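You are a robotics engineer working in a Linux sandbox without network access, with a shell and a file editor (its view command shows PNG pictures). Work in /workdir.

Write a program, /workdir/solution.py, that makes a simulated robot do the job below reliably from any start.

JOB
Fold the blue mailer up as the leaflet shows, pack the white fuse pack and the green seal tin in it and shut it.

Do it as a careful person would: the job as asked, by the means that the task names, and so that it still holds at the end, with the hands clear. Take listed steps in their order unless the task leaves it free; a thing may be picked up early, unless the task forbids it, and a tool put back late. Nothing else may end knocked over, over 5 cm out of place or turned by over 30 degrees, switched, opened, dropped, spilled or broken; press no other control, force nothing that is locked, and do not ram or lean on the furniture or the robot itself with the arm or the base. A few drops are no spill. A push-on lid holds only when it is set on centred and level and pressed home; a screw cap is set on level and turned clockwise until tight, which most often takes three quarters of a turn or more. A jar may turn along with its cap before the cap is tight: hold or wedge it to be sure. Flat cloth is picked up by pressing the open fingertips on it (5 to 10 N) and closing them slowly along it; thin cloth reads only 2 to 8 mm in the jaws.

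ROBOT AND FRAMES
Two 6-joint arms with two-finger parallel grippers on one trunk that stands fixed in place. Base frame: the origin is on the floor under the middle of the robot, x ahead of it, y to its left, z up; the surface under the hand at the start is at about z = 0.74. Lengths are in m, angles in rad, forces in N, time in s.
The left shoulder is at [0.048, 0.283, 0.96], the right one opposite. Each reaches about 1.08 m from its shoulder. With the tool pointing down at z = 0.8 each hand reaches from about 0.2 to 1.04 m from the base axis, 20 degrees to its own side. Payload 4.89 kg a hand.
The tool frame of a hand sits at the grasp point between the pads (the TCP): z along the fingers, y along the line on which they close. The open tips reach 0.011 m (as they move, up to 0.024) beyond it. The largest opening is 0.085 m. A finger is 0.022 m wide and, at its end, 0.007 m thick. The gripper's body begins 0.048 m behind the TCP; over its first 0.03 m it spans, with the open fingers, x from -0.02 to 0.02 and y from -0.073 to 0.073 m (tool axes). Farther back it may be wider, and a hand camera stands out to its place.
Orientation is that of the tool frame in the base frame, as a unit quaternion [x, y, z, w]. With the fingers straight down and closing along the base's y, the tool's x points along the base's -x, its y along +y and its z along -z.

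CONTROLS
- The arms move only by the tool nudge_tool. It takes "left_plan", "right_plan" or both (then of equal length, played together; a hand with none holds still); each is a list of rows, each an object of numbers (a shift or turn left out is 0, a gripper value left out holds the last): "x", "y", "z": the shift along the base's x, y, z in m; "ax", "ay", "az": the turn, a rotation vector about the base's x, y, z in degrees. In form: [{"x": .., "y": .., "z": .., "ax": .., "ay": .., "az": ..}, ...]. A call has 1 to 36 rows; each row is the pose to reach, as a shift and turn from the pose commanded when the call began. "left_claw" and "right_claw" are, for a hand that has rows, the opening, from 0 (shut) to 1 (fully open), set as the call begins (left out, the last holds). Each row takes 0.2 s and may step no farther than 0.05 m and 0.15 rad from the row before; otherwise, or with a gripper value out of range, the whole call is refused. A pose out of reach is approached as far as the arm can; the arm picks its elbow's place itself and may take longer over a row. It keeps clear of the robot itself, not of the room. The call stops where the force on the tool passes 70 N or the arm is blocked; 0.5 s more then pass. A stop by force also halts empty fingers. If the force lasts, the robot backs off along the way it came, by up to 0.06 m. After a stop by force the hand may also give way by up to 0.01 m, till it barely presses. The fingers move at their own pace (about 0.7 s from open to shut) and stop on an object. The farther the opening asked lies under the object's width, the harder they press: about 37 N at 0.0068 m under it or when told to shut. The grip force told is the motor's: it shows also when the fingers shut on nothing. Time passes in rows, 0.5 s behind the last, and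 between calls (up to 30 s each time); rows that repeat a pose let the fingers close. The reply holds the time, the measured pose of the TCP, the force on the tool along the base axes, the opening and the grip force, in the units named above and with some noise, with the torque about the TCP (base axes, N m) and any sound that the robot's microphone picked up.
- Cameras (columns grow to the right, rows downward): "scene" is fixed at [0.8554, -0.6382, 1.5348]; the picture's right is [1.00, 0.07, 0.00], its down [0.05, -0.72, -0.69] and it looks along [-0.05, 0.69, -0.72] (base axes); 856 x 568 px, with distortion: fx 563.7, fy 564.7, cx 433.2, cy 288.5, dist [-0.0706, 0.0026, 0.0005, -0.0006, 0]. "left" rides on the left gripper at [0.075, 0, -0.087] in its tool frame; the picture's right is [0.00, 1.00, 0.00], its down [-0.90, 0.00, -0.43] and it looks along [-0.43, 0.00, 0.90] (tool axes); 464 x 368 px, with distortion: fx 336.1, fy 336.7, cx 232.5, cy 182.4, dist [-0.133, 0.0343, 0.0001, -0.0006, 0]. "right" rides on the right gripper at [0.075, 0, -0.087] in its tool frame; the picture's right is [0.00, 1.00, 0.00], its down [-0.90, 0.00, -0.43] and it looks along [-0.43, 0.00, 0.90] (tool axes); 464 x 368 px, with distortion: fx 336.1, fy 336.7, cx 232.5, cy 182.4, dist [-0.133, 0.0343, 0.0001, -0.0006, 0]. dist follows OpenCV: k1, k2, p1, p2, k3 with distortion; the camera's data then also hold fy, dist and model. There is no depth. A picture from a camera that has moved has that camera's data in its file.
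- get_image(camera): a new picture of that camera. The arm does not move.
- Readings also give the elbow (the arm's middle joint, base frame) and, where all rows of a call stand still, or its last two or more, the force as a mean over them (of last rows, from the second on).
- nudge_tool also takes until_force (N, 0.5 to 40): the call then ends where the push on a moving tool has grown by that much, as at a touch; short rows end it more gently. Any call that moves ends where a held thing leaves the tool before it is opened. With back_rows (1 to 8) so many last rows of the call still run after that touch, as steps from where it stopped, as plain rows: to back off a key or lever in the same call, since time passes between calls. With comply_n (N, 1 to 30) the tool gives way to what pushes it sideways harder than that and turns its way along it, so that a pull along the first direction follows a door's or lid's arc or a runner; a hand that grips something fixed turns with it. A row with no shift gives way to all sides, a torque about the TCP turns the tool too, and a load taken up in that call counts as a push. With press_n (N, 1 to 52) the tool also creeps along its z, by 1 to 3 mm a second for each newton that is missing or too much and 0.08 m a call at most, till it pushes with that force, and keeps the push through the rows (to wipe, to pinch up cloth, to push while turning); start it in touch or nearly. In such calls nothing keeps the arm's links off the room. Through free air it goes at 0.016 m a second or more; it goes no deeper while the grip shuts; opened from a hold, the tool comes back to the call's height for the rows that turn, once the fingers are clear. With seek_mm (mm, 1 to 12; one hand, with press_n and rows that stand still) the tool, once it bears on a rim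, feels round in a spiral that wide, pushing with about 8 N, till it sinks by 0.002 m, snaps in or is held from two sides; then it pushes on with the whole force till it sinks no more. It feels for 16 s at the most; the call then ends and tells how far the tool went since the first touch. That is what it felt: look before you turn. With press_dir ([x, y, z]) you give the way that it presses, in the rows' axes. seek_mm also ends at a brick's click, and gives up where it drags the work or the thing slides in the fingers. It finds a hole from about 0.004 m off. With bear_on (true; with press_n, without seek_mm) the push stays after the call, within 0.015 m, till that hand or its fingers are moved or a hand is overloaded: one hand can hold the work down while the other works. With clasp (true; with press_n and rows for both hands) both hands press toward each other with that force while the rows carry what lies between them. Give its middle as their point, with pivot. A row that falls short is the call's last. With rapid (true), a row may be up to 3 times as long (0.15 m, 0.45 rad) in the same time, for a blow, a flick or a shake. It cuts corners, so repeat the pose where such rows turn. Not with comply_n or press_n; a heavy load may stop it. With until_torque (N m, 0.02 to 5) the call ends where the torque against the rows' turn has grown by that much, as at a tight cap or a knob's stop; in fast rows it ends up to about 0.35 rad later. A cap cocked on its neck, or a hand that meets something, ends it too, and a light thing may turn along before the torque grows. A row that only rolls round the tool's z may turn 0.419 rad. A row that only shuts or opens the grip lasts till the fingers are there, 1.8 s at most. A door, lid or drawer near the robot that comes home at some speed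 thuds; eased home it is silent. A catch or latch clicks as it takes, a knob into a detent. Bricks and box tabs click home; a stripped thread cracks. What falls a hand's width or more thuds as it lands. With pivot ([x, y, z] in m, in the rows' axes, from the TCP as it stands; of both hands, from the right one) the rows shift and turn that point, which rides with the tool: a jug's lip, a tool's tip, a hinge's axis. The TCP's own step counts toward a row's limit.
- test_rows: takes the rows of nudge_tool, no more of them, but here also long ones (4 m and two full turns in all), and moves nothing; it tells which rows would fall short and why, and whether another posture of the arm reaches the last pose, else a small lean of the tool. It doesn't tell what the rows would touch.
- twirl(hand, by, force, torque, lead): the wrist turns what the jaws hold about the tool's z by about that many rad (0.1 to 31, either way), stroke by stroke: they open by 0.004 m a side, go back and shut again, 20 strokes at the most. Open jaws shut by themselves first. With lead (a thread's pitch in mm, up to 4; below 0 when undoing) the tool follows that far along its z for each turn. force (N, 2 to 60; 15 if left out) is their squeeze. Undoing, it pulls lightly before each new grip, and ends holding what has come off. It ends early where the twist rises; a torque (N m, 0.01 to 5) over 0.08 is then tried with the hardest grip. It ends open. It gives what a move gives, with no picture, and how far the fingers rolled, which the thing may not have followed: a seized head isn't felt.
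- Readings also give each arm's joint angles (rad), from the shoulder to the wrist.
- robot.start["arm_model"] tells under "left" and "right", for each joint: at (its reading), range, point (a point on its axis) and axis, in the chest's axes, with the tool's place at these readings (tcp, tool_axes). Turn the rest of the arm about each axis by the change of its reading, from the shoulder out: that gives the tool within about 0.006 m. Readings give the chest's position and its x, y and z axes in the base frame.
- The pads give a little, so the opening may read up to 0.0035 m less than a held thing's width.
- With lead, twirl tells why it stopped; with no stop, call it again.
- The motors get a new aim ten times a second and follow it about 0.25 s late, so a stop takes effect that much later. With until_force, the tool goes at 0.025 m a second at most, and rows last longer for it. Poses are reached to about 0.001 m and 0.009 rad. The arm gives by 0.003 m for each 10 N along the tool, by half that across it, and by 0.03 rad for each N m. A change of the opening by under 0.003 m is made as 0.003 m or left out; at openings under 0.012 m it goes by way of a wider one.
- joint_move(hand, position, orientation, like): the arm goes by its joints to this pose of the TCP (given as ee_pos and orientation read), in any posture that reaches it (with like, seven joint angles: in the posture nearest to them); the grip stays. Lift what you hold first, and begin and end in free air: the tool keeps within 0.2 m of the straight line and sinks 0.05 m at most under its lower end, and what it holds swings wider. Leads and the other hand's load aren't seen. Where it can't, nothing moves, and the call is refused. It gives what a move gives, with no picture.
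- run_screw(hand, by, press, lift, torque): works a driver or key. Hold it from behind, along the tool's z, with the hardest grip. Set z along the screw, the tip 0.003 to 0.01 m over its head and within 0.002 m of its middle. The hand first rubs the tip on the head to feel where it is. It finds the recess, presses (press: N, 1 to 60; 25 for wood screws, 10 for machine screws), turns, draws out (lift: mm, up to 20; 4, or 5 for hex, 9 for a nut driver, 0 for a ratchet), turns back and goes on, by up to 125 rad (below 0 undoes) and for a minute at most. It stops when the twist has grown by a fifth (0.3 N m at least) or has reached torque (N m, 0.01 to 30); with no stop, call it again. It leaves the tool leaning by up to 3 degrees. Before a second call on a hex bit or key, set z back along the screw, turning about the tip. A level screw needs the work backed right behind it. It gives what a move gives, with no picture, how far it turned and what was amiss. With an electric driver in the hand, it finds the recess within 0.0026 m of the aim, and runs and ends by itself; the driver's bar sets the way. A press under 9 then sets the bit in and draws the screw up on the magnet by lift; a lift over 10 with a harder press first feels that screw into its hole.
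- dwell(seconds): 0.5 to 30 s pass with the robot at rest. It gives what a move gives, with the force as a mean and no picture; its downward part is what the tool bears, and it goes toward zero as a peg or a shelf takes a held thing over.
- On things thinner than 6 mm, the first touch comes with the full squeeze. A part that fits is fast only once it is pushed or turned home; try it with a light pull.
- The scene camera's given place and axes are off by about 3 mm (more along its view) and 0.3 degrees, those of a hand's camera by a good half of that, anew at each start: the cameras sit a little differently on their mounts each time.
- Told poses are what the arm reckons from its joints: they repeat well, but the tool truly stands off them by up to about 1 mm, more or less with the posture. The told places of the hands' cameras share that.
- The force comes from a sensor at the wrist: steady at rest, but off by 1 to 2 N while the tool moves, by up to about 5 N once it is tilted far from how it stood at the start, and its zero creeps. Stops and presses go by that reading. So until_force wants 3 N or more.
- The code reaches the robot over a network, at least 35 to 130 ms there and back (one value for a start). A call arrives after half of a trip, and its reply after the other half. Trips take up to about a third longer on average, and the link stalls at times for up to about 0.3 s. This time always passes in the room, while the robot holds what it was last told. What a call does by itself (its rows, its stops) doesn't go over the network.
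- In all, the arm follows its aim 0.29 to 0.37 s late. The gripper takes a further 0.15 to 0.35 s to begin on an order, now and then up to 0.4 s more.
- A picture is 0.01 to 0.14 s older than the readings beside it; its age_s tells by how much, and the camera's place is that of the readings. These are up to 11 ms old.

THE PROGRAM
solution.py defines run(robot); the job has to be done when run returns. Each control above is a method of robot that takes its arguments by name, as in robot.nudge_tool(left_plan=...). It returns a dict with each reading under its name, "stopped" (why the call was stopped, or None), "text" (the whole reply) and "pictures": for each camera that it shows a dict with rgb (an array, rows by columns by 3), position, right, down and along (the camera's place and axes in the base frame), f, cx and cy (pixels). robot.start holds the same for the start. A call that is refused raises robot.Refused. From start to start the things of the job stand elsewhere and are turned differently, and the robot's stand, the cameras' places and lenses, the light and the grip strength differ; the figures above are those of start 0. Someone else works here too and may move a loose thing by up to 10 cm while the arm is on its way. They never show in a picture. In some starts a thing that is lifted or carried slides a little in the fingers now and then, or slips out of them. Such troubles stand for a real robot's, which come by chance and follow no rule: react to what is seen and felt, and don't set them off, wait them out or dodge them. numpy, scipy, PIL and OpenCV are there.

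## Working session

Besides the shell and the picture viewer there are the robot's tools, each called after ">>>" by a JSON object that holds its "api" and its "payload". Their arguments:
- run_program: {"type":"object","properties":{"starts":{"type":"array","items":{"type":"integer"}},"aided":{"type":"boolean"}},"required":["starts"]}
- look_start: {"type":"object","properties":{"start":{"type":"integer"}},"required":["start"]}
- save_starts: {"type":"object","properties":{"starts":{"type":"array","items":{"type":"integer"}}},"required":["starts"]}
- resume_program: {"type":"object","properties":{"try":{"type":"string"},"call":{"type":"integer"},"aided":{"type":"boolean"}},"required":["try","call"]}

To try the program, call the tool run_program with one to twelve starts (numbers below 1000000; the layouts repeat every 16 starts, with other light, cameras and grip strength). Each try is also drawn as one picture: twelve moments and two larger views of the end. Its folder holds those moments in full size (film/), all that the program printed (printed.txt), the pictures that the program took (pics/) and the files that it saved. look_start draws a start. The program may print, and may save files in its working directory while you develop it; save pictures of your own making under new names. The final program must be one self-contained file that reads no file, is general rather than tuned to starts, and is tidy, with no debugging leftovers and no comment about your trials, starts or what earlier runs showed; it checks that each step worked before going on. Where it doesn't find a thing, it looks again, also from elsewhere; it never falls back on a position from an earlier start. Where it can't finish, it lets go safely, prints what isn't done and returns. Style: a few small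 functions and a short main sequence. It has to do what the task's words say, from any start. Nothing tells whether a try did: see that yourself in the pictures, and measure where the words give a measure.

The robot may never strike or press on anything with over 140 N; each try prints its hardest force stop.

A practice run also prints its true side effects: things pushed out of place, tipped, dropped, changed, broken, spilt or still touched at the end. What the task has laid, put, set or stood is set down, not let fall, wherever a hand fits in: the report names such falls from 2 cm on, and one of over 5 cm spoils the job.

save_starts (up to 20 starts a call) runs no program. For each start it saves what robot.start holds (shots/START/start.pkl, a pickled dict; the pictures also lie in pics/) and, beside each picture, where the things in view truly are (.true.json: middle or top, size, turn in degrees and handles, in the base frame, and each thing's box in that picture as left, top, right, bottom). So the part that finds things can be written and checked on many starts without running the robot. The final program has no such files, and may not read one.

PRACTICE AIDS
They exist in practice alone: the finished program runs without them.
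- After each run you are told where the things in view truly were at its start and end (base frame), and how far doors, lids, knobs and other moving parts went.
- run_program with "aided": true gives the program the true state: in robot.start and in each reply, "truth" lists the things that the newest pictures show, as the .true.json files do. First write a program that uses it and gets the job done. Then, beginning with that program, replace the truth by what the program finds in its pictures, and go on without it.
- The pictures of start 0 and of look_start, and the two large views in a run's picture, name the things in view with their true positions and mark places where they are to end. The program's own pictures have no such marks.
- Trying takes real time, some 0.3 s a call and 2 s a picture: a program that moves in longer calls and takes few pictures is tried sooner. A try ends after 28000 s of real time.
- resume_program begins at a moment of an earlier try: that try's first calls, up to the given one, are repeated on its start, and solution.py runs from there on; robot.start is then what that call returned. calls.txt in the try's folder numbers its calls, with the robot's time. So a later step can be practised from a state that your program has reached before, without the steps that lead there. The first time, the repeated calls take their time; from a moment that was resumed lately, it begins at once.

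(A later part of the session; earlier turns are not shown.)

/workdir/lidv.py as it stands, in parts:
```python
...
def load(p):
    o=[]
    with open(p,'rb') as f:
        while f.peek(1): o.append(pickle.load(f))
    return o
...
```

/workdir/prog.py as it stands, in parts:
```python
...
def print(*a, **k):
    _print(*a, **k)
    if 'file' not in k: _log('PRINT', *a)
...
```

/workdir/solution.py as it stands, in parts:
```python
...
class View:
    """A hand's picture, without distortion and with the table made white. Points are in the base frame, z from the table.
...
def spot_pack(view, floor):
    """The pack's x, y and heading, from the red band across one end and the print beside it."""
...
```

>>> {"api": "run_program", "payload": {"starts": [72,73,74,75,76,77,78,79], "aided": false}}

```text
start 72: the program ran to its end; ended at 767 s after 380 calls; force stops 0; side effects: none; picture: runs/064_start72/film.png
truly, at the start (base frame, m): blue mailer middle [0.757, -0.009, 0.741], turned -127.0 degrees; white fuse pack middle [0.91, 0.285, 0.749], turned 46.0 degrees; blue mailer inside top [0.76, -0.012, 0.743], turned -127.0 degrees; green seal tin middle [0.906, -0.343, 0.749], turned -154.0 degrees; blue mailer right inner wall middle [0.637, -0.168, 0.741], turned to 0.0 degrees (shut 90.0, open 0.0); blue mailer right back ear middle [0.755, -0.16, 0.741], turned to 0.0 degrees (shut 90.0, open 0.0); blue mailer right wall top middle [0.657, -0.141, 0.741], turned to 0.0 degrees (shut 90.0, open 0.0); blue mailer right outer wall middle [0.678, -0.113, 0.741], turned to -0.0 degrees (shut 90.0, open 0.0); blue mailer right lid wing middle [0.834, -0.206, 0.741], turned to 0.0 degrees (shut 90.0, open 0.0); blue mailer right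 front ear middle [0.612, -0.052, 0.741], turned to -0.0 degrees (shut 90.0, open 0.0); blue mailer back wall middle [0.829, -0.064, 0.741], turned to -0.0 degrees (shut 90.0, open 0.0); blue mailer lid middle [0.9, -0.117, 0.741], turned to -0.0 degrees (shut 90.0, open 0.0); blue mailer left front ear middle [0.758, 0.141, 0.741], turned to -0.0 degrees (shut 90.0, open 0.0); blue mailer tuck flap middle [0.968, -0.169, 0.741], turned to -0.0 degrees (shut 90.0, open 0.0); blue mailer front wall middle [0.684, 0.045, 0.741], turned to 0.0 degrees (shut 90.0, open 0.0); blue mailer left outer wall middle [0.835, 0.094, 0.741], turned to -0.0 degrees (shut 90.0, open 0.0)
truly, at the end (base frame, m): blue mailer left wall top middle [0.717, 0.096, 0.805], turned to 90.2 degrees (shut 90.0, open 0.0); blue mailer right wall top middle [0.711, -0.094, 0.804], turned to 90.5 degrees (shut 90.0, open 0.0); blue mailer left lid wing middle [0.718, 0.088, 0.779], turned to 89.0 degrees (shut 90.0, open 0.0); blue mailer left outer wall middle [0.718, 0.099, 0.773], turned to 89.6 degrees (shut 90.0, open 0.0); blue mailer right lid wing middle [0.711, -0.087, 0.779], turned to 89.0 degrees (shut 90.0, open 0.0); blue mailer left inner wall middle [0.717, 0.092, 0.773], turned to 89.2 degrees (shut 90.0, open 0.0); blue mailer right outer wall middle [0.71, -0.098, 0.773], turned to 89.6 degrees (shut 90.0, open 0.0); blue mailer right inner wall middle [0.711, -0.091, 0.773], turned to 88.9 degrees (shut 90.0, open 0.0); blue mailer lid middle [0.714, 0.001, 0.802], turned to 91.2 degrees (shut 90.0, open 0.0); blue mailer front wall middle [0.655, 0.003, 0.773], turned to 89.4 degrees (shut 90.0, open 0.0); blue mailer tuck flap middle [0.658, 0.003, 0.772], turned to 88.4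 degrees (shut 90.0, open 0.0); blue mailer back wall middle [0.772, -0.001, 0.773], turned to 91.0 degrees (shut 90.0, open 0.0)
truly, parts that move: blue mailer right inner wall turns from 90 (shut) to 0 (open) degrees: 0 at the start, 0 to 106.3 on the way, 88.9 at the end; blue mailer right back ear turns from 90 (shut) to 0 (open) degrees: 0 at the start, -35.1 to 156.4 on the way, 89.5 at the end; blue mailer right wall top turns from 90 (shut) to 0 (open) degrees: 0 at the start, -0.6 to 99.6 on the way, 90.5 at the end; blue mailer right outer wall turns from 90 (shut) to 0 (open) degrees: -0 at the start, -0 to 90.4 on the way, 89.6 at the end; blue mailer right lid wing turns from 90 (shut) to 0 (open) degrees: 0 at the start, -7.7 to 148.6 on the way, 89 at the end; blue mailer right front ear turns from 90 (shut) to 0 (open) degrees: -0 at the start, -30.5 to 156.7 on the way, 89.5 at the end; blue mailer back wall turns from 90 (shut) to 0 (open) degrees: -0 at the start, -0.6 to 148.6 on the way, 91 at the end; blue mailer lid turns from 90 (shut) to 0 (open) degrees: -0 at the start, -9.9 to 91.2 on the way, 91.2 at the end
The mailer is folded, packed and shut.

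start 73: the program ran to its end; ended at 817 s after 400 calls; force stops 0; side effects: none; picture: runs/064_start73/film.png
truly, at the start (base frame, m): blue mailer middle [0.868, -0.032, 0.741], turned 127.0 degrees; white fuse pack middle [0.705, 0.282, 0.749], turned 61.0 degrees; blue mailer inside top [0.865, -0.035, 0.743], turned 127.0 degrees; green seal tin middle [0.825, -0.389, 0.749], turned 158.0 degrees; blue mailer tuck flap middle [0.658, -0.193, 0.741], turned to -0.0 degrees (shut 90.0, open 0.0); blue mailer left lid wing middle [0.792, -0.229, 0.741], turned to 0.0 degrees (shut 90.0, open 0.0); blue mailer lid middle [0.726, -0.141, 0.741], turned to -0.0 degrees (shut 90.0, open 0.0); blue mailer right inner wall middle [0.748, 0.126, 0.741], turned to 0.0 degrees (shut 90.0, open 0.0); blue mailer right wall top middle [0.768, 0.099, 0.741], turned to 0.0 degrees (shut 90.0, open 0.0); blue mailer right lid wing middle [0.658, -0.054, 0.741], turned to 0.0 degrees (shut 90.0, open 0.0); blue mailer right back ear middle [0.724, 0.01, 0.741], turned to 0.0 degrees (shut 90.0, open 0.0); blue mailer left back ear middle [0.871, -0.183, 0.741], turned to 0.0 degrees (shut 90.0, open 0.0); blue mailer back wall middle [0.796, -0.087, 0.741], turned to -0.0 degrees (shut 90.0, open 0.0); blue mailer right outer wall middle [0.79, 0.071, 0.741], turned to -0.0 degrees (shut 90.0, open 0.0)
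truly, at the end (base frame, m): blue mailer left wall top middle [0.712, 0.096, 0.805], turned to 89.4 degrees (shut 90.0, open 0.0); blue mailer right wall top middle [0.715, -0.095, 0.805], turned to 87.9 degrees (shut 90.0, open 0.0); blue mailer left lid wing middle [0.713, 0.088, 0.779], turned to 89.1 degrees (shut 90.0, open 0.0); blue mailer right lid wing middle [0.716, -0.087, 0.779], turned to 89.1 degrees (shut 90.0, open 0.0); blue mailer left outer wall middle [0.712, 0.099, 0.773], turned to 89.6 degrees (shut 90.0, open 0.0); blue mailer right outer wall middle [0.715, -0.098, 0.773], turned to 89.6 degrees (shut 90.0, open 0.0); blue mailer right inner wall middle [0.715, -0.091, 0.774], turned to 91.5 degrees (shut 90.0, open 0.0); blue mailer left inner wall middle [0.712, 0.092, 0.774], turned to 90.0 degrees (shut 90.0, open 0.0); blue mailer lid middle [0.714, 0.0, 0.802], turned to 91.1 degrees (shut 90.0, open 0.0); blue mailer front wall middle [0.654, -0.001, 0.773], turned to 89.2 degrees (shut 90.0, open 0.0); blue mailer tuck flap middle [0.657, 0.0, 0.772], turned to 88.5 degrees (shut 90.0, open 0.0); blue mailer back wall middle [0.772, 0.001, 0.773], turned to 91.1 degrees (shut 90.0, open 0.0)
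truly, parts that move: blue mailer tuck flap turns from 90 (shut) to 0 (open) degrees: -0 at the start, -0 to 118.2 on the way, 88.5 at the end; blue mailer left lid wing turns from 90 (shut) to 0 (open) degrees: 0 at the start, 0 to 149.7 on the way, 89.1 at the end; blue mailer lid turns from 90 (shut) to 0 (open) degrees: -0 at the start, -9.6 to 91.1 on the way, 91.1 at the end; blue mailer right inner wall turns from 90 (shut) to 0 (open) degrees: 0 at the start, 0 to 107.5 on the way, 91.5 at the end; blue mailer right wall top turns from 90 (shut) to 0 (open) degrees: 0 at the start, 0 to 99.5 on the way, 87.9 at the end; blue mailer right lid wing turns from 90 (shut) to 0 (open) degrees: 0 at the start, -7.9 to 149.8 on the way, 89.1 at the end; blue mailer right back ear turns from 90 (shut) to 0 (open) degrees: 0 at the start, -32.9 to 158 on the way, 89.5 at the end; blue mailer left back ear turns from 90 (shut) to 0 (open) degrees: 0 at the start, -32.9 to 157.8 on the way, 89.5 at the end
The mailer is folded, packed and shut.

start 74: the program ran to its end; ended at 808 s after 386 calls; force stops 0; side effects: none; picture: runs/064_start74/film.png
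truly, at the start (base frame, m): blue mailer middle [0.772, -0.047, 0.741], turned -142.0 degrees; white fuse pack middle [0.913, 0.344, 0.749], turned 168.0 degrees; blue mailer inside top [0.774, -0.05, 0.743], turned -142.0 degrees; green seal tin middle [0.653, -0.33, 0.749], turned -129.0 degrees; blue mailer right back ear middle [0.731, -0.192, 0.741], turned to 0.0 degrees (shut 90.0, open 0.0); blue mailer right inner wall middle [0.614, -0.169, 0.741], turned to 0.0 degrees (shut 90.0, open 0.0); blue mailer right lid wing middle [0.795, -0.257, 0.741], turned to 0.0 degrees (shut 90.0, open 0.0); blue mailer right wall top middle [0.641, -0.148, 0.741], turned to -0.0 degrees (shut 90.0, open 0.0); blue mailer right outer wall middle [0.669, -0.127, 0.741], turned to -0.0 degrees (shut 90.0, open 0.0); blue mailer back wall middle [0.827, -0.118, 0.741], turned to -0.0 degrees (shut 90.0, open 0.0); blue mailer lid middle [0.882, -0.188, 0.741], turned to -0.0 degrees (shut 90.0, open 0.0); blue mailer right front ear middle [0.621, -0.051, 0.741], turned to -0.0 degrees (shut 90.0, open 0.0); blue mailer tuck flap middle [0.934, -0.256, 0.741], turned to -0.0 degrees (shut 90.0, open 0.0); blue mailer front wall middle [0.716, 0.024, 0.741], turned to 0.0 degrees (shut 90.0, open 0.0); blue mailer left lid wing middle [0.969, -0.121, 0.741], turned to 0.0 degrees (shut 90.0, open 0.0); blue mailer left back ear middle [0.922, -0.043, 0.741], turned to 0.0 degrees (shut 90.0, open 0.0)
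truly, at the end (base frame, m): blue mailer right wall top middle [0.716, -0.096, 0.805], turned to 83.4 degrees (shut 90.0, open 0.0); blue mailer left wall top middle [0.713, 0.094, 0.805], turned to 86.5 degrees (shut 90.0, open 0.0); blue mailer right lid wing middle [0.717, -0.089, 0.779], turned to 89.1 degrees (shut 90.0, open 0.0); blue mailer right outer wall middle [0.716, -0.1, 0.773], turned to 89.6 degrees (shut 90.0, open 0.0); blue mailer left lid wing middle [0.713, 0.086, 0.779], turned to 89.1 degrees (shut 90.0, open 0.0); blue mailer left outer wall middle [0.712, 0.097, 0.773], turned to 89.6 degrees (shut 90.0, open 0.0); blue mailer right inner wall middle [0.716, -0.093, 0.774], turned to 95.9 degrees (shut 90.0, open 0.0); blue mailer left inner wall middle [0.713, 0.09, 0.774], turned to 92.9 degrees (shut 90.0, open 0.0); blue mailer lid middle [0.715, -0.001, 0.802], turned to 91.2 degrees (shut 90.0, open 0.0); blue mailer front wall middle [0.655, -0.002, 0.773], turned to 89.3 degrees (shut 90.0, open 0.0); blue mailer tuck flap middle [0.658, -0.002, 0.772], turned to 88.4 degrees (shut 90.0, open 0.0); blue mailer back wall middle [0.773, 0.0, 0.773], turned to 91.1 degrees (shut 90.0, open 0.0)
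truly, parts that move: blue mailer right back ear turns from 90 (shut) to 0 (open) degrees: 0 at the start, -33.4 to 159 on the way, 89.5 at the end; blue mailer right inner wall turns from 90 (shut) to 0 (open) degrees: 0 at the start, 0 to 109.6 on the way, 95.9 at the end; blue mailer right lid wing turns from 90 (shut) to 0 (open) degrees: 0 at the start, -7.8 to 148.6 on the way, 89.1 at the end; blue mailer right wall top turns from 90 (shut) to 0 (open) degrees: -0 at the start, -0 to 99.2 on the way, 83.4 at the end; blue mailer right outer wall turns from 90 (shut) to 0 (open) degrees: -0 at the start, -0 to 90.4 on the way, 89.6 at the end; blue mailer back wall turns from 90 (shut) to 0 (open) degrees: -0 at the start, -0.8 to 148.2 on the way, 91.1 at the end; blue mailer lid turns from 90 (shut) to 0 (open) degrees: -0 at the start, -9.7 to 91.2 on the way, 91.2 at the end; blue mailer right front ear turns from 90 (shut) to 0 (open) degrees: -0 at the start, -46.8 to 157.2 on the way, 89.5 at the end
The mailer is folded, packed and shut.

start 75: the program ran to its end; ended at 738 s after 361 calls; force stops 0; side effects: none; picture: runs/064_start75/film.png
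truly, at the start (base frame, m): blue mailer middle [0.745, 0.027, 0.741], turned -107.0 degrees; white fuse pack middle [0.696, 0.272, 0.749], turned 47.0 degrees; blue mailer inside top [0.748, 0.025, 0.743], turned -107.0 degrees; green seal tin middle [0.741, -0.287, 0.749], turned 43.0 degrees; blue mailer left front ear middle [0.694, 0.168, 0.741], turned to -0.0 degrees (shut 90.0, open 0.0); blue mailer left inner wall middle [0.802, 0.217, 0.741], turned to 0.0 degrees (shut 90.0, open 0.0); blue mailer left wall top middle [0.792, 0.184, 0.741], turned to 0.0 degrees (shut 90.0, open 0.0); blue mailer left outer wall middle [0.782, 0.151, 0.741], turned to -0.0 degrees (shut 90.0, open 0.0); blue mailer front wall middle [0.658, 0.053, 0.741], turned to 0.0 degrees (shut 90.0, open 0.0); blue mailer right inner wall middle [0.687, -0.164, 0.741], turned to 0.0 degrees (shut 90.0, open 0.0); blue mailer right wall top middle [0.697, -0.131, 0.741], turned to 0.0 degrees (shut 90.0, open 0.0); blue mailer left back ear middle [0.865, 0.117, 0.741], turned to 0.0 degrees (shut 90.0, open 0.0); blue mailer right outer wall middle [0.707, -0.098, 0.741], turned to -0.0 degrees (shut 90.0, open 0.0); blue mailer right front ear middle [0.624, -0.064, 0.741], turned to -0.0 degrees (shut 90.0, open 0.0); blue mailer right back ear middle [0.795, -0.115, 0.741], turned to 0.0 degrees (shut 90.0, open 0.0); blue mailer back wall middle [0.831, 0.0, 0.741], turned to -0.0 degrees (shut 90.0, open 0.0)
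truly, at the end (base frame, m): blue mailer left wall top middle [0.711, 0.093, 0.804], turned to 90.4 degrees (shut 90.0, open 0.0); blue mailer right wall top middle [0.714, -0.097, 0.805], turned to 86.3 degrees (shut 90.0, open 0.0); blue mailer left lid wing middle [0.712, 0.085, 0.779], turned to 89.0 degrees (shut 90.0, open 0.0); blue mailer left outer wall middle [0.711, 0.097, 0.773], turned to 89.6 degrees (shut 90.0, open 0.0); blue mailer right lid wing middle [0.715, -0.089, 0.779], turned to 89.1 degrees (shut 90.0, open 0.0); blue mailer right outer wall middle [0.714, -0.1, 0.773], turned to 89.6 degrees (shut 90.0, open 0.0); blue mailer left inner wall middle [0.711, 0.089, 0.773], turned to 88.9 degrees (shut 90.0, open 0.0); blue mailer right inner wall middle [0.714, -0.093, 0.774], turned to 93.0 degrees (shut 90.0, open 0.0); blue mailer lid middle [0.713, -0.002, 0.802], turned to 91.1 degrees (shut 90.0, open 0.0); blue mailer front wall middle [0.653, -0.003, 0.773], turned to 89.2 degrees (shut 90.0, open 0.0); blue mailer tuck flap middle [0.656, -0.003, 0.772], turned to 88.4 degrees (shut 90.0, open 0.0); blue mailer back wall middle [0.771, -0.001, 0.773], turned to 91.1 degrees (shut 90.0, open 0.0)
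truly, parts that move: blue mailer left front ear turns from 90 (shut) to 0 (open) degrees: -0 at the start, -44.6 to 157.2 on the way, 89.5 at the end; blue mailer left inner wall turns from 90 (shut) to 0 (open) degrees: 0 at the start, 0 to 109.1 on the way, 88.9 at the end; blue mailer left wall top turns from 90 (shut) to 0 (open) degrees: 0 at the start, 0 to 99.4 on the way, 90.4 at the end; blue mailer left outer wall turns from 90 (shut) to 0 (open) degrees: -0 at the start, -0 to 90.4 on the way, 89.6 at the end; blue mailer front wall turns from 90 (shut) to 0 (open) degrees: 0 at the start, -1 to 151 on the way, 89.2 at the end; blue mailer right inner wall turns from 90 (shut) to 0 (open) degrees: 0 at the start, 0 to 110.3 on the way, 93 at the end; blue mailer right wall top turns from 90 (shut) to 0 (open) degrees: 0 at the start, 0 to 99.3 on the way, 86.3 at the end; blue mailer left back ear turns from 90 (shut) to 0 (open) degrees: 0 at the start, -33.1 to 156.7 on the way, 89.5 at the end
The mailer is folded, packed and shut.

start 76: the program ran to its end; ended at 733 s after 358 calls; force stops 0; side effects: none; picture: runs/064_start76/film.png
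truly, at the start (base frame, m): blue mailer middle [0.732, 0.022, 0.741], turned -105.0 degrees; white fuse pack middle [0.683, 0.366, 0.749], turned 163.0 degrees; blue mailer inside top [0.736, 0.021, 0.743], turned -105.0 degrees; green seal tin middle [0.833, -0.379, 0.749], turned 125.0 degrees; blue mailer right inner wall middle [0.681, -0.17, 0.741], turned to 0.0 degrees (shut 90.0, open 0.0); blue mailer left front ear middle [0.676, 0.162, 0.741], turned to -0.0 degrees (shut 90.0, open 0.0); blue mailer right wall top middle [0.69, -0.137, 0.741], turned to 0.0 degrees (shut 90.0, open 0.0); blue mailer right outer wall middle [0.699, -0.103, 0.741], turned to -0.0 degrees (shut 90.0, open 0.0); blue mailer right front ear middle [0.615, -0.072, 0.741], turned to -0.0 degrees (shut 90.0, open 0.0); blue mailer front wall middle [0.644, 0.045, 0.741], turned to 0.0 degrees (shut 90.0, open 0.0); blue mailer left outer wall middle [0.765, 0.148, 0.741], turned to -0.0 degrees (shut 90.0, open 0.0); blue mailer left wall top middle [0.773, 0.182, 0.741], turned to 0.0 degrees (shut 90.0, open 0.0); blue mailer left inner wall middle [0.782, 0.215, 0.741], turned to 0.0 degrees (shut 90.0, open 0.0); blue mailer right back ear middle [0.787, -0.117, 0.741], turned to 0.0 degrees (shut 90.0, open 0.0); blue mailer left back ear middle [0.849, 0.117, 0.741], turned to 0.0 degrees (shut 90.0, open 0.0); blue mailer right lid wing middle [0.878, -0.13, 0.741], turned to 0.0 degrees (shut 90.0, open 0.0)
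truly, at the end (base frame, m): blue mailer left wall top middle [0.717, 0.094, 0.805], turned to 88.1 degrees (shut 90.0, open 0.0); blue mailer right wall top middle [0.711, -0.096, 0.805], turned to 87.0 degrees (shut 90.0, open 0.0); blue mailer left lid wing middle [0.718, 0.086, 0.779], turned to 89.0 degrees (shut 90.0, open 0.0); blue mailer right lid wing middle [0.711, -0.089, 0.779], turned to 89.0 degrees (shut 90.0, open 0.0); blue mailer left outer wall middle [0.718, 0.097, 0.773], turned to 89.6 degrees (shut 90.0, open 0.0); blue mailer right outer wall middle [0.711, -0.1, 0.773], turned to 89.6 degrees (shut 90.0, open 0.0); blue mailer left inner wall middle [0.717, 0.09, 0.774], turned to 91.2 degrees (shut 90.0, open 0.0); blue mailer right inner wall middle [0.711, -0.093, 0.774], turned to 92.3 degrees (shut 90.0, open 0.0); blue mailer lid middle [0.714, -0.001, 0.803], turned to 90.8 degrees (shut 90.0, open 0.0); blue mailer front wall middle [0.655, 0.001, 0.773], turned to 89.3 degrees (shut 90.0, open 0.0); blue mailer tuck flap middle [0.658, 0.001, 0.773], turned to 88.8 degrees (shut 90.0, open 0.0); blue mailer back wall middle [0.772, -0.003, 0.773], turned to 91.1 degrees (shut 90.0, open 0.0)
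truly, parts that move: blue mailer right inner wall turns from 90 (shut) to 0 (open) degrees: 0 at the start, 0 to 109.2 on the way, 92.3 at the end; blue mailer left front ear turns from 90 (shut) to 0 (open) degrees: -0 at the start, -38.8 to 156.8 on the way, 89.5 at the end; blue mailer right wall top turns from 90 (shut) to 0 (open) degrees: 0 at the start, -0.6 to 99.5 on the way, 87 at the end; blue mailer right outer wall turns from 90 (shut) to 0 (open) degrees: -0 at the start, -0 to 90.4 on the way, 89.6 at the end; blue mailer right front ear turns from 90 (shut) to 0 (open) degrees: -0 at the start, -38.8 to 157.2 on the way, 89.5 at the end; blue mailer front wall turns from 90 (shut) to 0 (open) degrees: 0 at the start, -0.9 to 149.5 on the way, 89.3 at the end; blue mailer left outer wall turns from 90 (shut) to 0 (open) degrees: -0 at the start, -0 to 90.4 on the way, 89.6 at the end; blue mailer left wall top turns from 90 (shut) to 0 (open) degrees: 0 at the start, -0.6 to 99 on the way, 88.1 at the end
The mailer is folded, packed and shut.

start 77: the program ran to its end; ended at 763 s after 361 calls; force stops 0; side effects: none; picture: runs/064_start77/film.png
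truly, at the start (base frame, m): blue mailer middle [0.75, -0.007, 0.741], turned -93.0 degrees; white fuse pack middle [0.749, 0.314, 0.749], turned 180.0 degrees; blue mailer inside top [0.754, -0.007, 0.743], turned -93.0 degrees; green seal tin middle [0.734, -0.315, 0.749], turned -176.0 degrees; blue mailer left inner wall middle [0.761, 0.192, 0.741], turned to 0.0 degrees (shut 90.0, open 0.0); blue mailer right inner wall middle [0.74, -0.206, 0.741], turned to 0.0 degrees (shut 90.0, open 0.0); blue mailer left wall top middle [0.759, 0.158, 0.741], turned to 0.0 degrees (shut 90.0, open 0.0); blue mailer right wall top middle [0.741, -0.171, 0.741], turned to 0.0 degrees (shut 90.0, open 0.0); blue mailer left outer wall middle [0.758, 0.123, 0.741], turned to -0.0 degrees (shut 90.0, open 0.0); blue mailer left front ear middle [0.668, 0.119, 0.741], turned to -0.0 degrees (shut 90.0, open 0.0); blue mailer right front ear middle [0.655, -0.123, 0.741], turned to -0.0 degrees (shut 90.0, open 0.0); blue mailer right outer wall middle [0.743, -0.137, 0.741], turned to -0.0 degrees (shut 90.0, open 0.0); blue mailer left back ear middle [0.846, 0.109, 0.741], turned to 0.0 degrees (shut 90.0, open 0.0); blue mailer right back ear middle [0.833, -0.133, 0.741], turned to 0.0 degrees (shut 90.0, open 0.0); blue mailer front wall middle [0.66, -0.002, 0.741], turned to 0.0 degrees (shut 90.0, open 0.0); blue mailer left lid wing middle [0.936, 0.094, 0.741], turned to 0.0 degrees (shut 90.0, open 0.0)
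truly, at the end (base frame, m): blue mailer left wall top middle [0.717, 0.093, 0.805], turned to 85.8 degrees (shut 90.0, open 0.0); blue mailer right wall top middle [0.71, -0.097, 0.805], turned to 90.2 degrees (shut 90.0, open 0.0); blue mailer left lid wing middle [0.718, 0.086, 0.779], turned to 89.1 degrees (shut 90.0, open 0.0); blue mailer right lid wing middle [0.711, -0.089, 0.779], turned to 89.0 degrees (shut 90.0, open 0.0); blue mailer left outer wall middle [0.717, 0.097, 0.773], turned to 89.6 degrees (shut 90.0, open 0.0); blue mailer right outer wall middle [0.71, -0.1, 0.773], turned to 89.6 degrees (shut 90.0, open 0.0); blue mailer left inner wall middle [0.717, 0.09, 0.774], turned to 93.6 degrees (shut 90.0, open 0.0); blue mailer right inner wall middle [0.71, -0.093, 0.773], turned to 89.1 degrees (shut 90.0, open 0.0); blue mailer lid middle [0.714, -0.002, 0.802], turned to 91.1 degrees (shut 90.0, open 0.0); blue mailer front wall middle [0.654, 0.0, 0.773], turned to 89.2 degrees (shut 90.0, open 0.0); blue mailer tuck flap middle [0.657, 0.0, 0.772], turned to 88.5 degrees (shut 90.0, open 0.0); blue mailer back wall middle [0.772, -0.004, 0.773], turned to 91.2 degrees (shut 90.0, open 0.0)
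truly, parts that move: blue mailer left inner wall turns from 90 (shut) to 0 (open) degrees: 0 at the start, 0 to 109.4 on the way, 93.6 at the end; blue mailer right inner wall turns from 90 (shut) to 0 (open) degrees: 0 at the start, 0 to 108.8 on the way, 89.1 at the end; blue mailer left wall top turns from 90 (shut) to 0 (open) degrees: 0 at the start, -0.6 to 99.4 on the way, 85.8 at the end; blue mailer right wall top turns from 90 (shut) to 0 (open) degrees: 0 at the start, -0.6 to 99.5 on the way, 90.2 at the end; blue mailer left outer wall turns from 90 (shut) to 0 (open) degrees: -0 at the start, -0 to 90.4 on the way, 89.6 at the end; blue mailer left front ear turns from 90 (shut) to 0 (open) degrees: -0 at the start, -40.8 to 153.6 on the way, 89.5 at the end; blue mailer right front ear turns from 90 (shut) to 0 (open) degrees: -0 at the start, -40.8 to 157.8 on the way, 89.5 at the end; blue mailer right outer wall turns from 90 (shut) to 0 (open) degrees: -0 at the start, -0 to 90.4 on the way, 89.6 at the end
The mailer is folded, packed and shut.

start 78: the program ran to its end; ended at 794 s after 399 calls; force stops 0; side effects: none; picture: runs/064_start78/film.png
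truly, at the start (base frame, m): blue mailer middle [0.791, -0.071, 0.741], turned 27.0 degrees; white fuse pack middle [0.986, 0.371, 0.749], turned -4.0 degrees; blue mailer inside top [0.789, -0.068, 0.743], turned 27.0 degrees; green seal tin middle [0.72, -0.294, 0.749], turned 106.0 degrees; blue mailer tuck flap middle [0.669, 0.164, 0.741], turned to -0.0 degrees (shut 90.0, open 0.0); blue mailer left inner wall middle [0.614, -0.163, 0.741], turned to 0.0 degrees (shut 90.0, open 0.0); blue mailer right lid wing middle [0.806, 0.139, 0.741], turned to 0.0 degrees (shut 90.0, open 0.0); blue mailer lid middle [0.708, 0.088, 0.741], turned to -0.0 degrees (shut 90.0, open 0.0); blue mailer left wall top middle [0.644, -0.147, 0.741], turned to -0.0 degrees (shut 90.0, open 0.0); blue mailer left front ear middle [0.724, -0.206, 0.741], turned to -0.0 degrees (shut 90.0, open 0.0); blue mailer left outer wall middle [0.675, -0.131, 0.741], turned to -0.0 degrees (shut 90.0, open 0.0); blue mailer left lid wing middle [0.61, 0.038, 0.741], turned to 0.0 degrees (shut 90.0, open 0.0); blue mailer back wall middle [0.749, 0.009, 0.741], turned to -0.0 degrees (shut 90.0, open 0.0); blue mailer right back ear middle [0.857, 0.063, 0.741], turned to 0.0 degrees (shut 90.0, open 0.0); blue mailer left back ear middle [0.642, -0.048, 0.741], turned to 0.0 degrees (shut 90.0, open 0.0); blue mailer front wall middle [0.832, -0.152, 0.741], turned to 0.0 degrees (shut 90.0, open 0.0)
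truly, at the end (base frame, m): blue mailer middle [0.729, -0.055, 0.741], turned -110.0 degrees; white fuse pack middle [0.75, -0.009, 0.752], turned -19.0 degrees; blue mailer inside top [0.732, -0.057, 0.743], turned -110.0 degrees; green seal tin middle [0.72, -0.077, 0.752], turned 86.0 degrees; blue mailer right lid wing middle [0.735, -0.151, 0.863], turned to 87.9 degrees (shut 90.0, open 0.0); blue mailer tuck flap middle [0.789, -0.077, 0.947], turned to 0.3 degrees (shut 90.0, open 0.0); blue mailer right wall top middle [0.696, -0.145, 0.805], turned to 90.0 degrees (shut 90.0, open 0.0); blue mailer left lid wing middle [0.824, 0.028, 0.863], turned to 0.3 degrees (shut 90.0, open 0.0); blue mailer left wall top middle [0.761, 0.034, 0.805], turned to 82.9 degrees (shut 90.0, open 0.0); blue mailer right outer wall middle [0.695, -0.148, 0.773], turned to 89.6 degrees (shut 90.0, open 0.0); blue mailer lid middle [0.786, -0.076, 0.862], turned to -1.4 degrees (shut 90.0, open 0.0); blue mailer right inner wall middle [0.698, -0.141, 0.774], turned to 89.4 degrees (shut 90.0, open 0.0); blue mailer left front ear middle [0.73, 0.045, 0.772], turned to 89.5 degrees (shut 90.0, open 0.0); blue mailer left outer wall middle [0.762, 0.038, 0.773], turned to 89.6 degrees (shut 90.0, open 0.0); blue mailer left inner wall middle [0.76, 0.031, 0.774], turned to 96.4 degrees (shut 90.0, open 0.0); blue mailer front wall middle [0.673, -0.035, 0.773], turned to 89.6 degrees (shut 90.0, open 0.0)
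truly, parts that move: blue mailer tuck flap turns from 90 (shut) to 0 (open) degrees: -0 at the start, -0 to 0.9 on the way, 0.3 at the end; blue mailer left inner wall turns from 90 (shut) to 0 (open) degrees: 0 at the start, 0 to 109.6 on the way, 96.4 at the end; blue mailer right lid wing turns from 90 (shut) to 0 (open) degrees: 0 at the start, -8 to 150.4 on the way, 87.9 at the end; blue mailer lid turns from 90 (shut) to 0 (open) degrees: -0 at the start, -11.2 to 7.4 on the way, -1.4 at the end; blue mailer left wall top turns from 90 (shut) to 0 (open) degrees: -0 at the start, -0.5 to 99.6 on the way, 82.9 at the end; blue mailer left front ear turns from 90 (shut) to 0 (open) degrees: -0 at the start, -33.2 to 153.8 on the way, 89.5 at the end; blue mailer left outer wall turns from 90 (shut) to 0 (open) degrees: -0 at the start, -0 to 90.4 on the way, 89.6 at the end; blue mailer left lid wing turns from 90 (shut) to 0 (open) degrees: 0 at the start, 0 to 0.5 on the way, 0.3 at the end
Backing off: the fuse pack came down on something
Backing off: left hand out of reach, approached as far as the arm can
Backing off: left hand out of reach, approached as far as the arm can
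Backing off: left hand out of reach, approached as far as the arm can
Stopped: the left lid wing did not stay in place. Not done: fold the wings and the tuck flap; shut the lid

start 79: the program ran to its end; ended at 751 s after 352 calls; force stops 0; side effects: none; picture: runs/064_start79/film.png
truly, at the start (base frame, m): blue mailer middle [0.719, 0.039, 0.741], turned -97.0 degrees; white fuse pack middle [0.934, 0.32, 0.749], turned 29.0 degrees; blue mailer inside top [0.723, 0.039, 0.743], turned -97.0 degrees; green seal tin middle [0.795, -0.352, 0.749], turned 110.0 degrees; blue mailer right front ear middle [0.617, -0.071, 0.741], turned to -0.0 degrees (shut 90.0, open 0.0); blue mailer right inner wall middle [0.696, -0.158, 0.741], turned to 0.0 degrees (shut 90.0, open 0.0); blue mailer right wall top middle [0.7, -0.124, 0.741], turned to 0.0 degrees (shut 90.0, open 0.0); blue mailer right outer wall middle [0.704, -0.09, 0.741], turned to -0.0 degrees (shut 90.0, open 0.0); blue mailer left inner wall middle [0.742, 0.237, 0.741], turned to 0.0 degrees (shut 90.0, open 0.0); blue mailer left front ear middle [0.644, 0.17, 0.741], turned to -0.0 degrees (shut 90.0, open 0.0); blue mailer left wall top middle [0.738, 0.203, 0.741], turned to 0.0 degrees (shut 90.0, open 0.0); blue mailer right back ear middle [0.794, -0.091, 0.741], turned to 0.0 degrees (shut 90.0, open 0.0); blue mailer left outer wall middle [0.734, 0.169, 0.741], turned to -0.0 degrees (shut 90.0, open 0.0); blue mailer front wall middle [0.629, 0.05, 0.741], turned to 0.0 degrees (shut 90.0, open 0.0); blue mailer left back ear middle [0.821, 0.15, 0.741], turned to 0.0 degrees (shut 90.0, open 0.0); blue mailer back wall middle [0.809, 0.029, 0.741], turned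 to -0.0 degrees (shut 90.0, open 0.0)
truly, at the end (base frame, m): blue mailer left wall top middle [0.711, 0.097, 0.805], turned to 89.4 degrees (shut 90.0, open 0.0); blue mailer right wall top middle [0.716, -0.094, 0.805], turned to 85.5 degrees (shut 90.0, open 0.0); blue mailer left lid wing middle [0.712, 0.089, 0.779], turned to 89.1 degrees (shut 90.0, open 0.0); blue mailer left outer wall middle [0.711, 0.1, 0.773], turned to 89.6 degrees (shut 90.0, open 0.0); blue mailer right lid wing middle [0.716, -0.086, 0.779], turned to 89.1 degrees (shut 90.0, open 0.0); blue mailer right outer wall middle [0.716, -0.097, 0.773], turned to 89.6 degrees (shut 90.0, open 0.0); blue mailer left inner wall middle [0.711, 0.093, 0.774], turned to 90.0 degrees (shut 90.0, open 0.0); blue mailer right inner wall middle [0.716, -0.09, 0.774], turned to 93.8 degrees (shut 90.0, open 0.0); blue mailer lid middle [0.714, 0.001, 0.802], turned to 91.2 degrees (shut 90.0, open 0.0); blue mailer front wall middle [0.654, 0.0, 0.773], turned to 89.3 degrees (shut 90.0, open 0.0); blue mailer tuck flap middle [0.657, 0.0, 0.772], turned to 88.4 degrees (shut 90.0, open 0.0); blue mailer back wall middle [0.772, 0.003, 0.773], turned to 91.1 degrees (shut 90.0, open 0.0)
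truly, parts that move: blue mailer right front ear turns from 90 (shut) to 0 (open) degrees: -0 at the start, -51 to 156.3 on the way, 89.5 at the end; blue mailer right inner wall turns from 90 (shut) to 0 (open) degrees: 0 at the start, 0 to 109.6 on the way, 93.8 at the end; blue mailer right wall top turns from 90 (shut) to 0 (open) degrees: 0 at the start, 0 to 99.3 on the way, 85.5 at the end; blue mailer right outer wall turns from 90 (shut) to 0 (open) degrees: -0 at the start, -0 to 90.4 on the way, 89.6 at the end; blue mailer left inner wall turns from 90 (shut) to 0 (open) degrees: 0 at the start, 0 to 108.3 on the way, 90 at the end; blue mailer left front ear turns from 90 (shut) to 0 (open) degrees: -0 at the start, -51 to 157.6 on the way, 89.5 at the end; blue mailer left wall top turns from 90 (shut) to 0 (open) degrees: 0 at the start, 0 to 99.2 on the way, 89.4 at the end; blue mailer right back ear turns from 90 (shut) to 0 (open) degrees: 0 at the start, -34.9 to 158.4 on the way, 89.5 at the end
The mailer is folded, packed and shut.
```

```bash
cd /workdir && ls runs/064_start78/pics | grep png | tr '\n' ' ' | cut -c 560-; echo; grep -n get_image runs/064_start78/calls.txt | cut -d: -f2 | awk '{printf "%s@%s ", $1, $2}' | cut -c 380-
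```

```text
right.png 311_left.png 312_right.png 314_left.png 316_left.png 332_left.png 334_left.png 335_right.png 337_left.png 339_left.png 352_left.png 354_left.png 355_right.png 361_left.png 364_right.png 366_right.png 378_right.png 380_left.png 381_right.png 398_left.png 399_right.png 414_left.png 415_right.png 430_left.png 431_right.png 446_left.png 447_right.png 

88@577.6 290@580.2 291@580.4 293@584.0 295@585.5 307@609.1 309@611.5 310@611.7 316@622.6 319@628.4 321@629.9 332@652.8 334@655.9 335@656.0 351@699.5 352@699.7 366@729.5 367@729.7 381@760.1 382@760.2 396@790.1 397@790.3 
```

View /workdir/runs/064_start78/film.png

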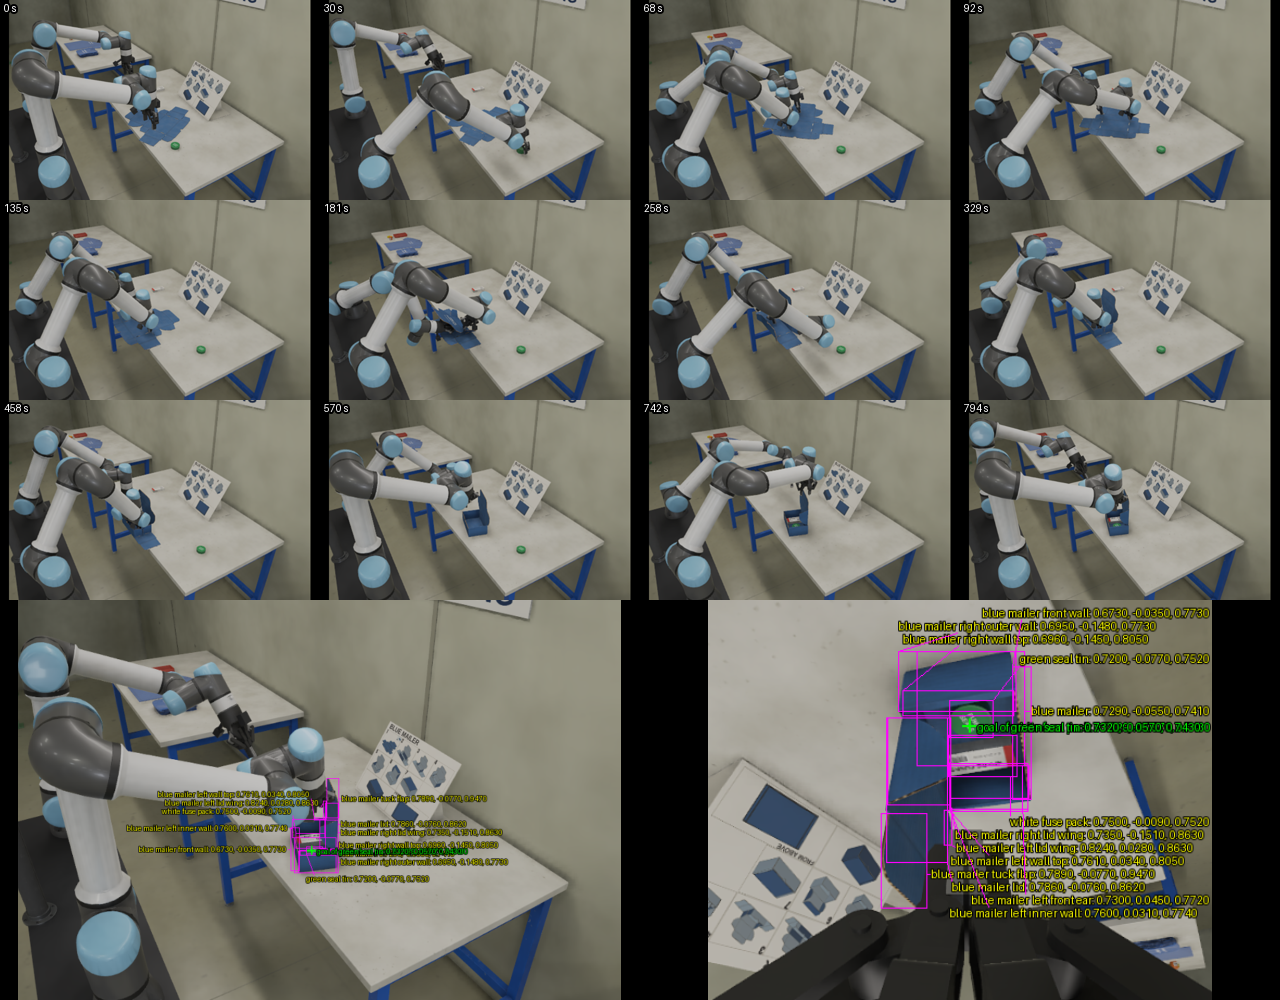

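```bash
cd /workdir && python3 - <<'E'
import cv2, numpy as np, json
import solution as S
fs=['311_left','312_right','314_left','316_left','332_left','334_left','335_right','339_left','352_left']
ims=[]
for f in fs:
    im=cv2.imread(f'/workdir/runs/064_start78/pics/{f}.png'); cv2.putText(im,f,(5,15),0,0.5,(0,0,255),1); ims.append(im)
cv2.imwrite('/tmp/p78.png',np.vstack([np.hstack(ims[i:i+3]) for i in (0,3,6)]))
for f in ('314_left','316_left','332_left','337_left','339_left'):
    f='runs/064_start78/pics/'+f
    p=json.load(open(f+'.json')); p['rgb']=cv2.imread(f+'.png')[...,::-1]
    v=S.View(p,75,np.zeros(6)); print(f[-9:], S.spot_pack(v,0), p['position'])
E
sed -n '266,296p' runs/064_start78/calls.txt | tr '\n' ';'
```

```text
/314_left [985.6453449  372.12933542  -4.31730575] [0.8933, 0.3789, 0.9434]
/316_left [985.00649611 372.27366374  -4.17817338] [0.8933, 0.3784, 0.884]
/332_left [ 7.97605657e+02  2.53908117e+02 -9.23646928e-02] [0.6936, 0.2524, 1.1018]
/337_left [ 7.97904930e+02  2.53838856e+02 -6.28665350e-01] [0.7065, 0.2521, 0.9452]
/339_left [ 7.97531382e+02  2.53396652e+02 -8.37309469e-02] [0.7058, 0.254, 0.8848]
266 540.8 s nudge_tool;267 543.1 s nudge_tool;268 543.3 s get_image;269 543.4 s get_image;270 547.7 s nudge_tool;271 547.8 s get_image;272 549.1 s nudge_tool;273 549.3 s get_image;274 552.1 s nudge_tool;275 554.3 s nudge_tool;276 555.5 s nudge_tool;277 559.7 s nudge_tool;278 562.4 s nudge_tool;279 563.6 s nudge_tool;280 564.7 s nudge_tool;281 568.7 s nudge_tool;282 569.9 s nudge_tool;283 571.0 s nudge_tool;284 573.0 s nudge_tool;285 574.3 s nudge_tool;286 576.3 s nudge_tool;287 577.4 s nudge_tool;288 577.6 s get_image;289 580.1 s nudge_tool;290 580.2 s get_image;291 580.4 s get_image;292 583.9 s nudge_tool;293 584.0 s get_image;294 585.3 s nudge_tool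;295 585.5 s get_image;296 588.4 s nudge_tool;
```

View /tmp/p78.png

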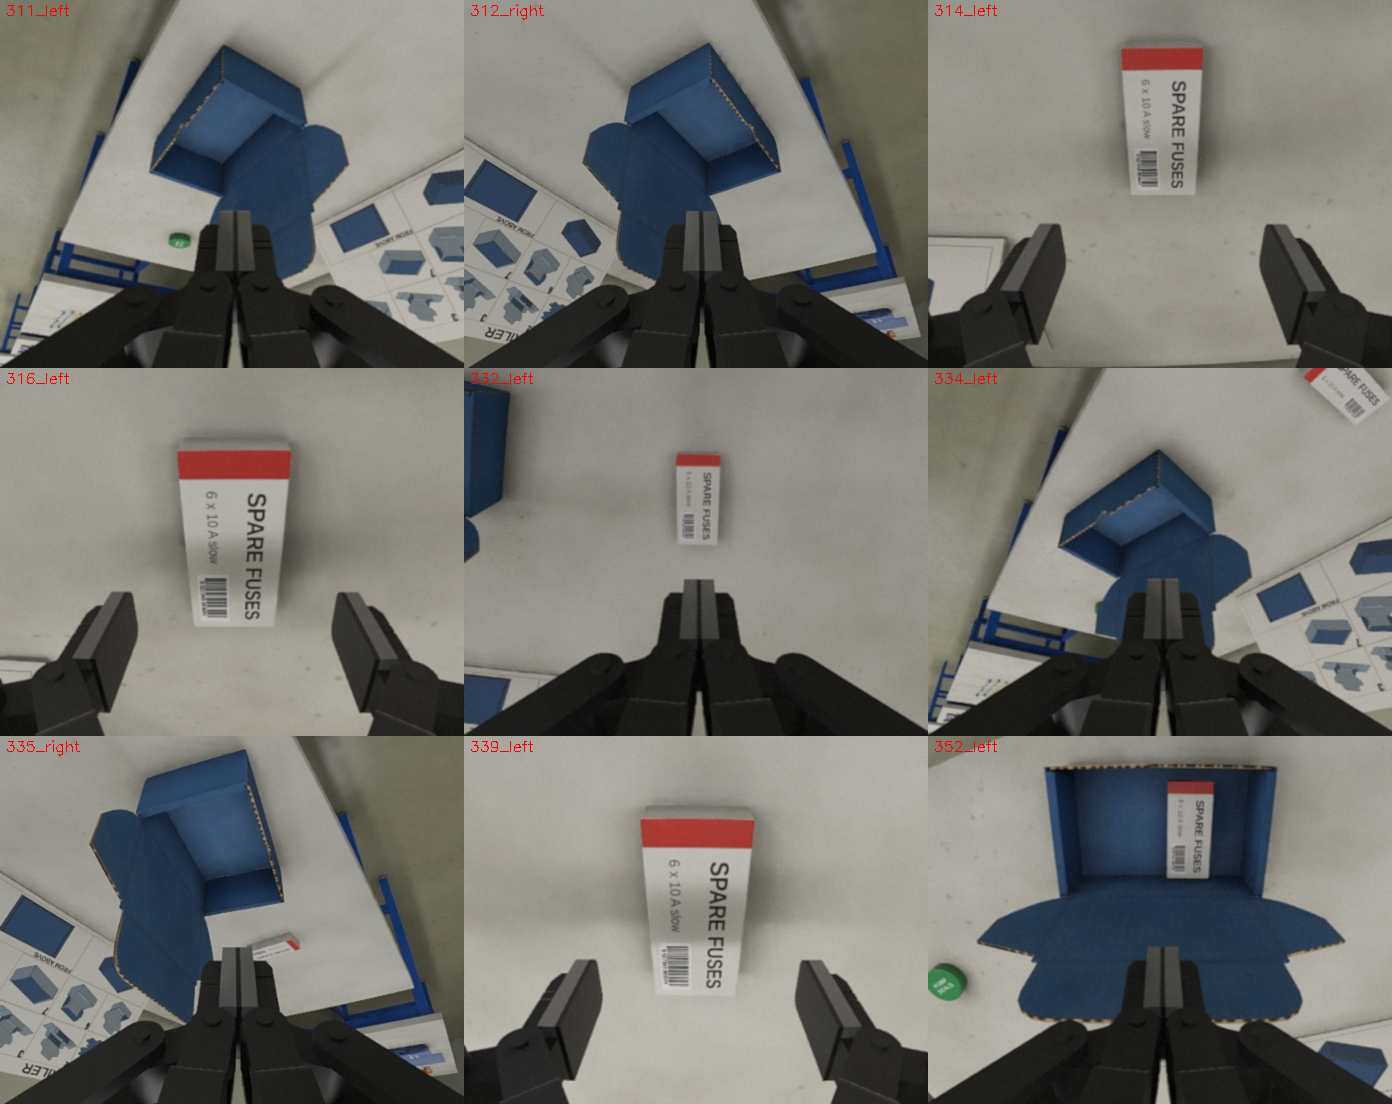

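```bash
cd /workdir && cp solution.py /tmp/final_064.py && cat build.py && cat inject.py && ls src dev* 2>/dev/null
```

```text
import glob,re,sys
dev=len(sys.argv)>1 and sys.argv[1]=='dev'
text='\n\n'.join(open(f).read() for f in sorted(glob.glob('/workdir/src/*.py')))
if dev:
    open('/workdir/prog.py','w').write(text+'\n\n'+open('/workdir/devtail.py').read())
    open('/workdir/solution.py','w').write(open('/workdir/prog.py').read()+(open(sys.argv[2]).read() if len(sys.argv)>2 else ''))
elif len(sys.argv)>1: open('/workdir/prog.py','w').write(text+'\n\nnote=lambda *a,**k:0\n')
else: open('/workdir/solution.py','w').write(re.sub(r'(?m)^ *note\(.*\n','',text))

_bring = bring
_PLANS = {125: ([(35, OVER_WALL)], [(70, OVER_WALL)]), 71: ([(165, 70)], [(170, 55)]), -49: ([(62, OVER_WALL)], [(62, OVER_WALL)]), 140: ([(140, OVER_WALL)], [(140, OVER_WALL)]), -66: ([(128, OVER_WALL)], [(112, OVER_WALL)])}
_faults = {}
def bring(scene, thing):
    if not _faults[thing]: return _bring(scene, thing)
    fx, fz = _faults[thing].pop(0)
    arms, hand = scene.arms, take(scene, thing)
    scene.use_mailer_frame()
    (x, y, _), g = arms.tip(hand), np.sign(arms.tip(hand)[0])
    way = [p for p in [(g * 255, min(y, 60), LOW), (g * 185, -12, LOW), (g * 160, -12, OVER_WALL)] if g * p[0] > fx] + [(g * fx, -12, fz)]
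    carry(arms, hand, thing, moved(arms.pose(hand), x=g * max(0, 255 - g * x)), *[at(p, HOLDING, thing.width) for p in way])
    arms.grip(hand, thing.width + 6); arms.grip(hand, 0)
    raise Trouble(f'INJECTED drop of {thing.name} at {fx} {fz}')
def run(robot):
    tr = robot.start['truth']; tr = tr if isinstance(tr, list) else tr['things']
    yaw = next(t['yaw'] for t in tr if t['name'] == 'blue mailer')
    plan = _PLANS[min(_PLANS, key=lambda k: abs(k - yaw))]
    _faults.update({PACK: plan[0], TIN: plan[1]})
    _hook(robot); _run(robot)
dev.py
devr.py
devtail.py

src:
a_core.py
b_eyes.py
c_mailer.py
d_scene.py
e_things.py
f_fold.py
g_lid.py
h_main.py
```

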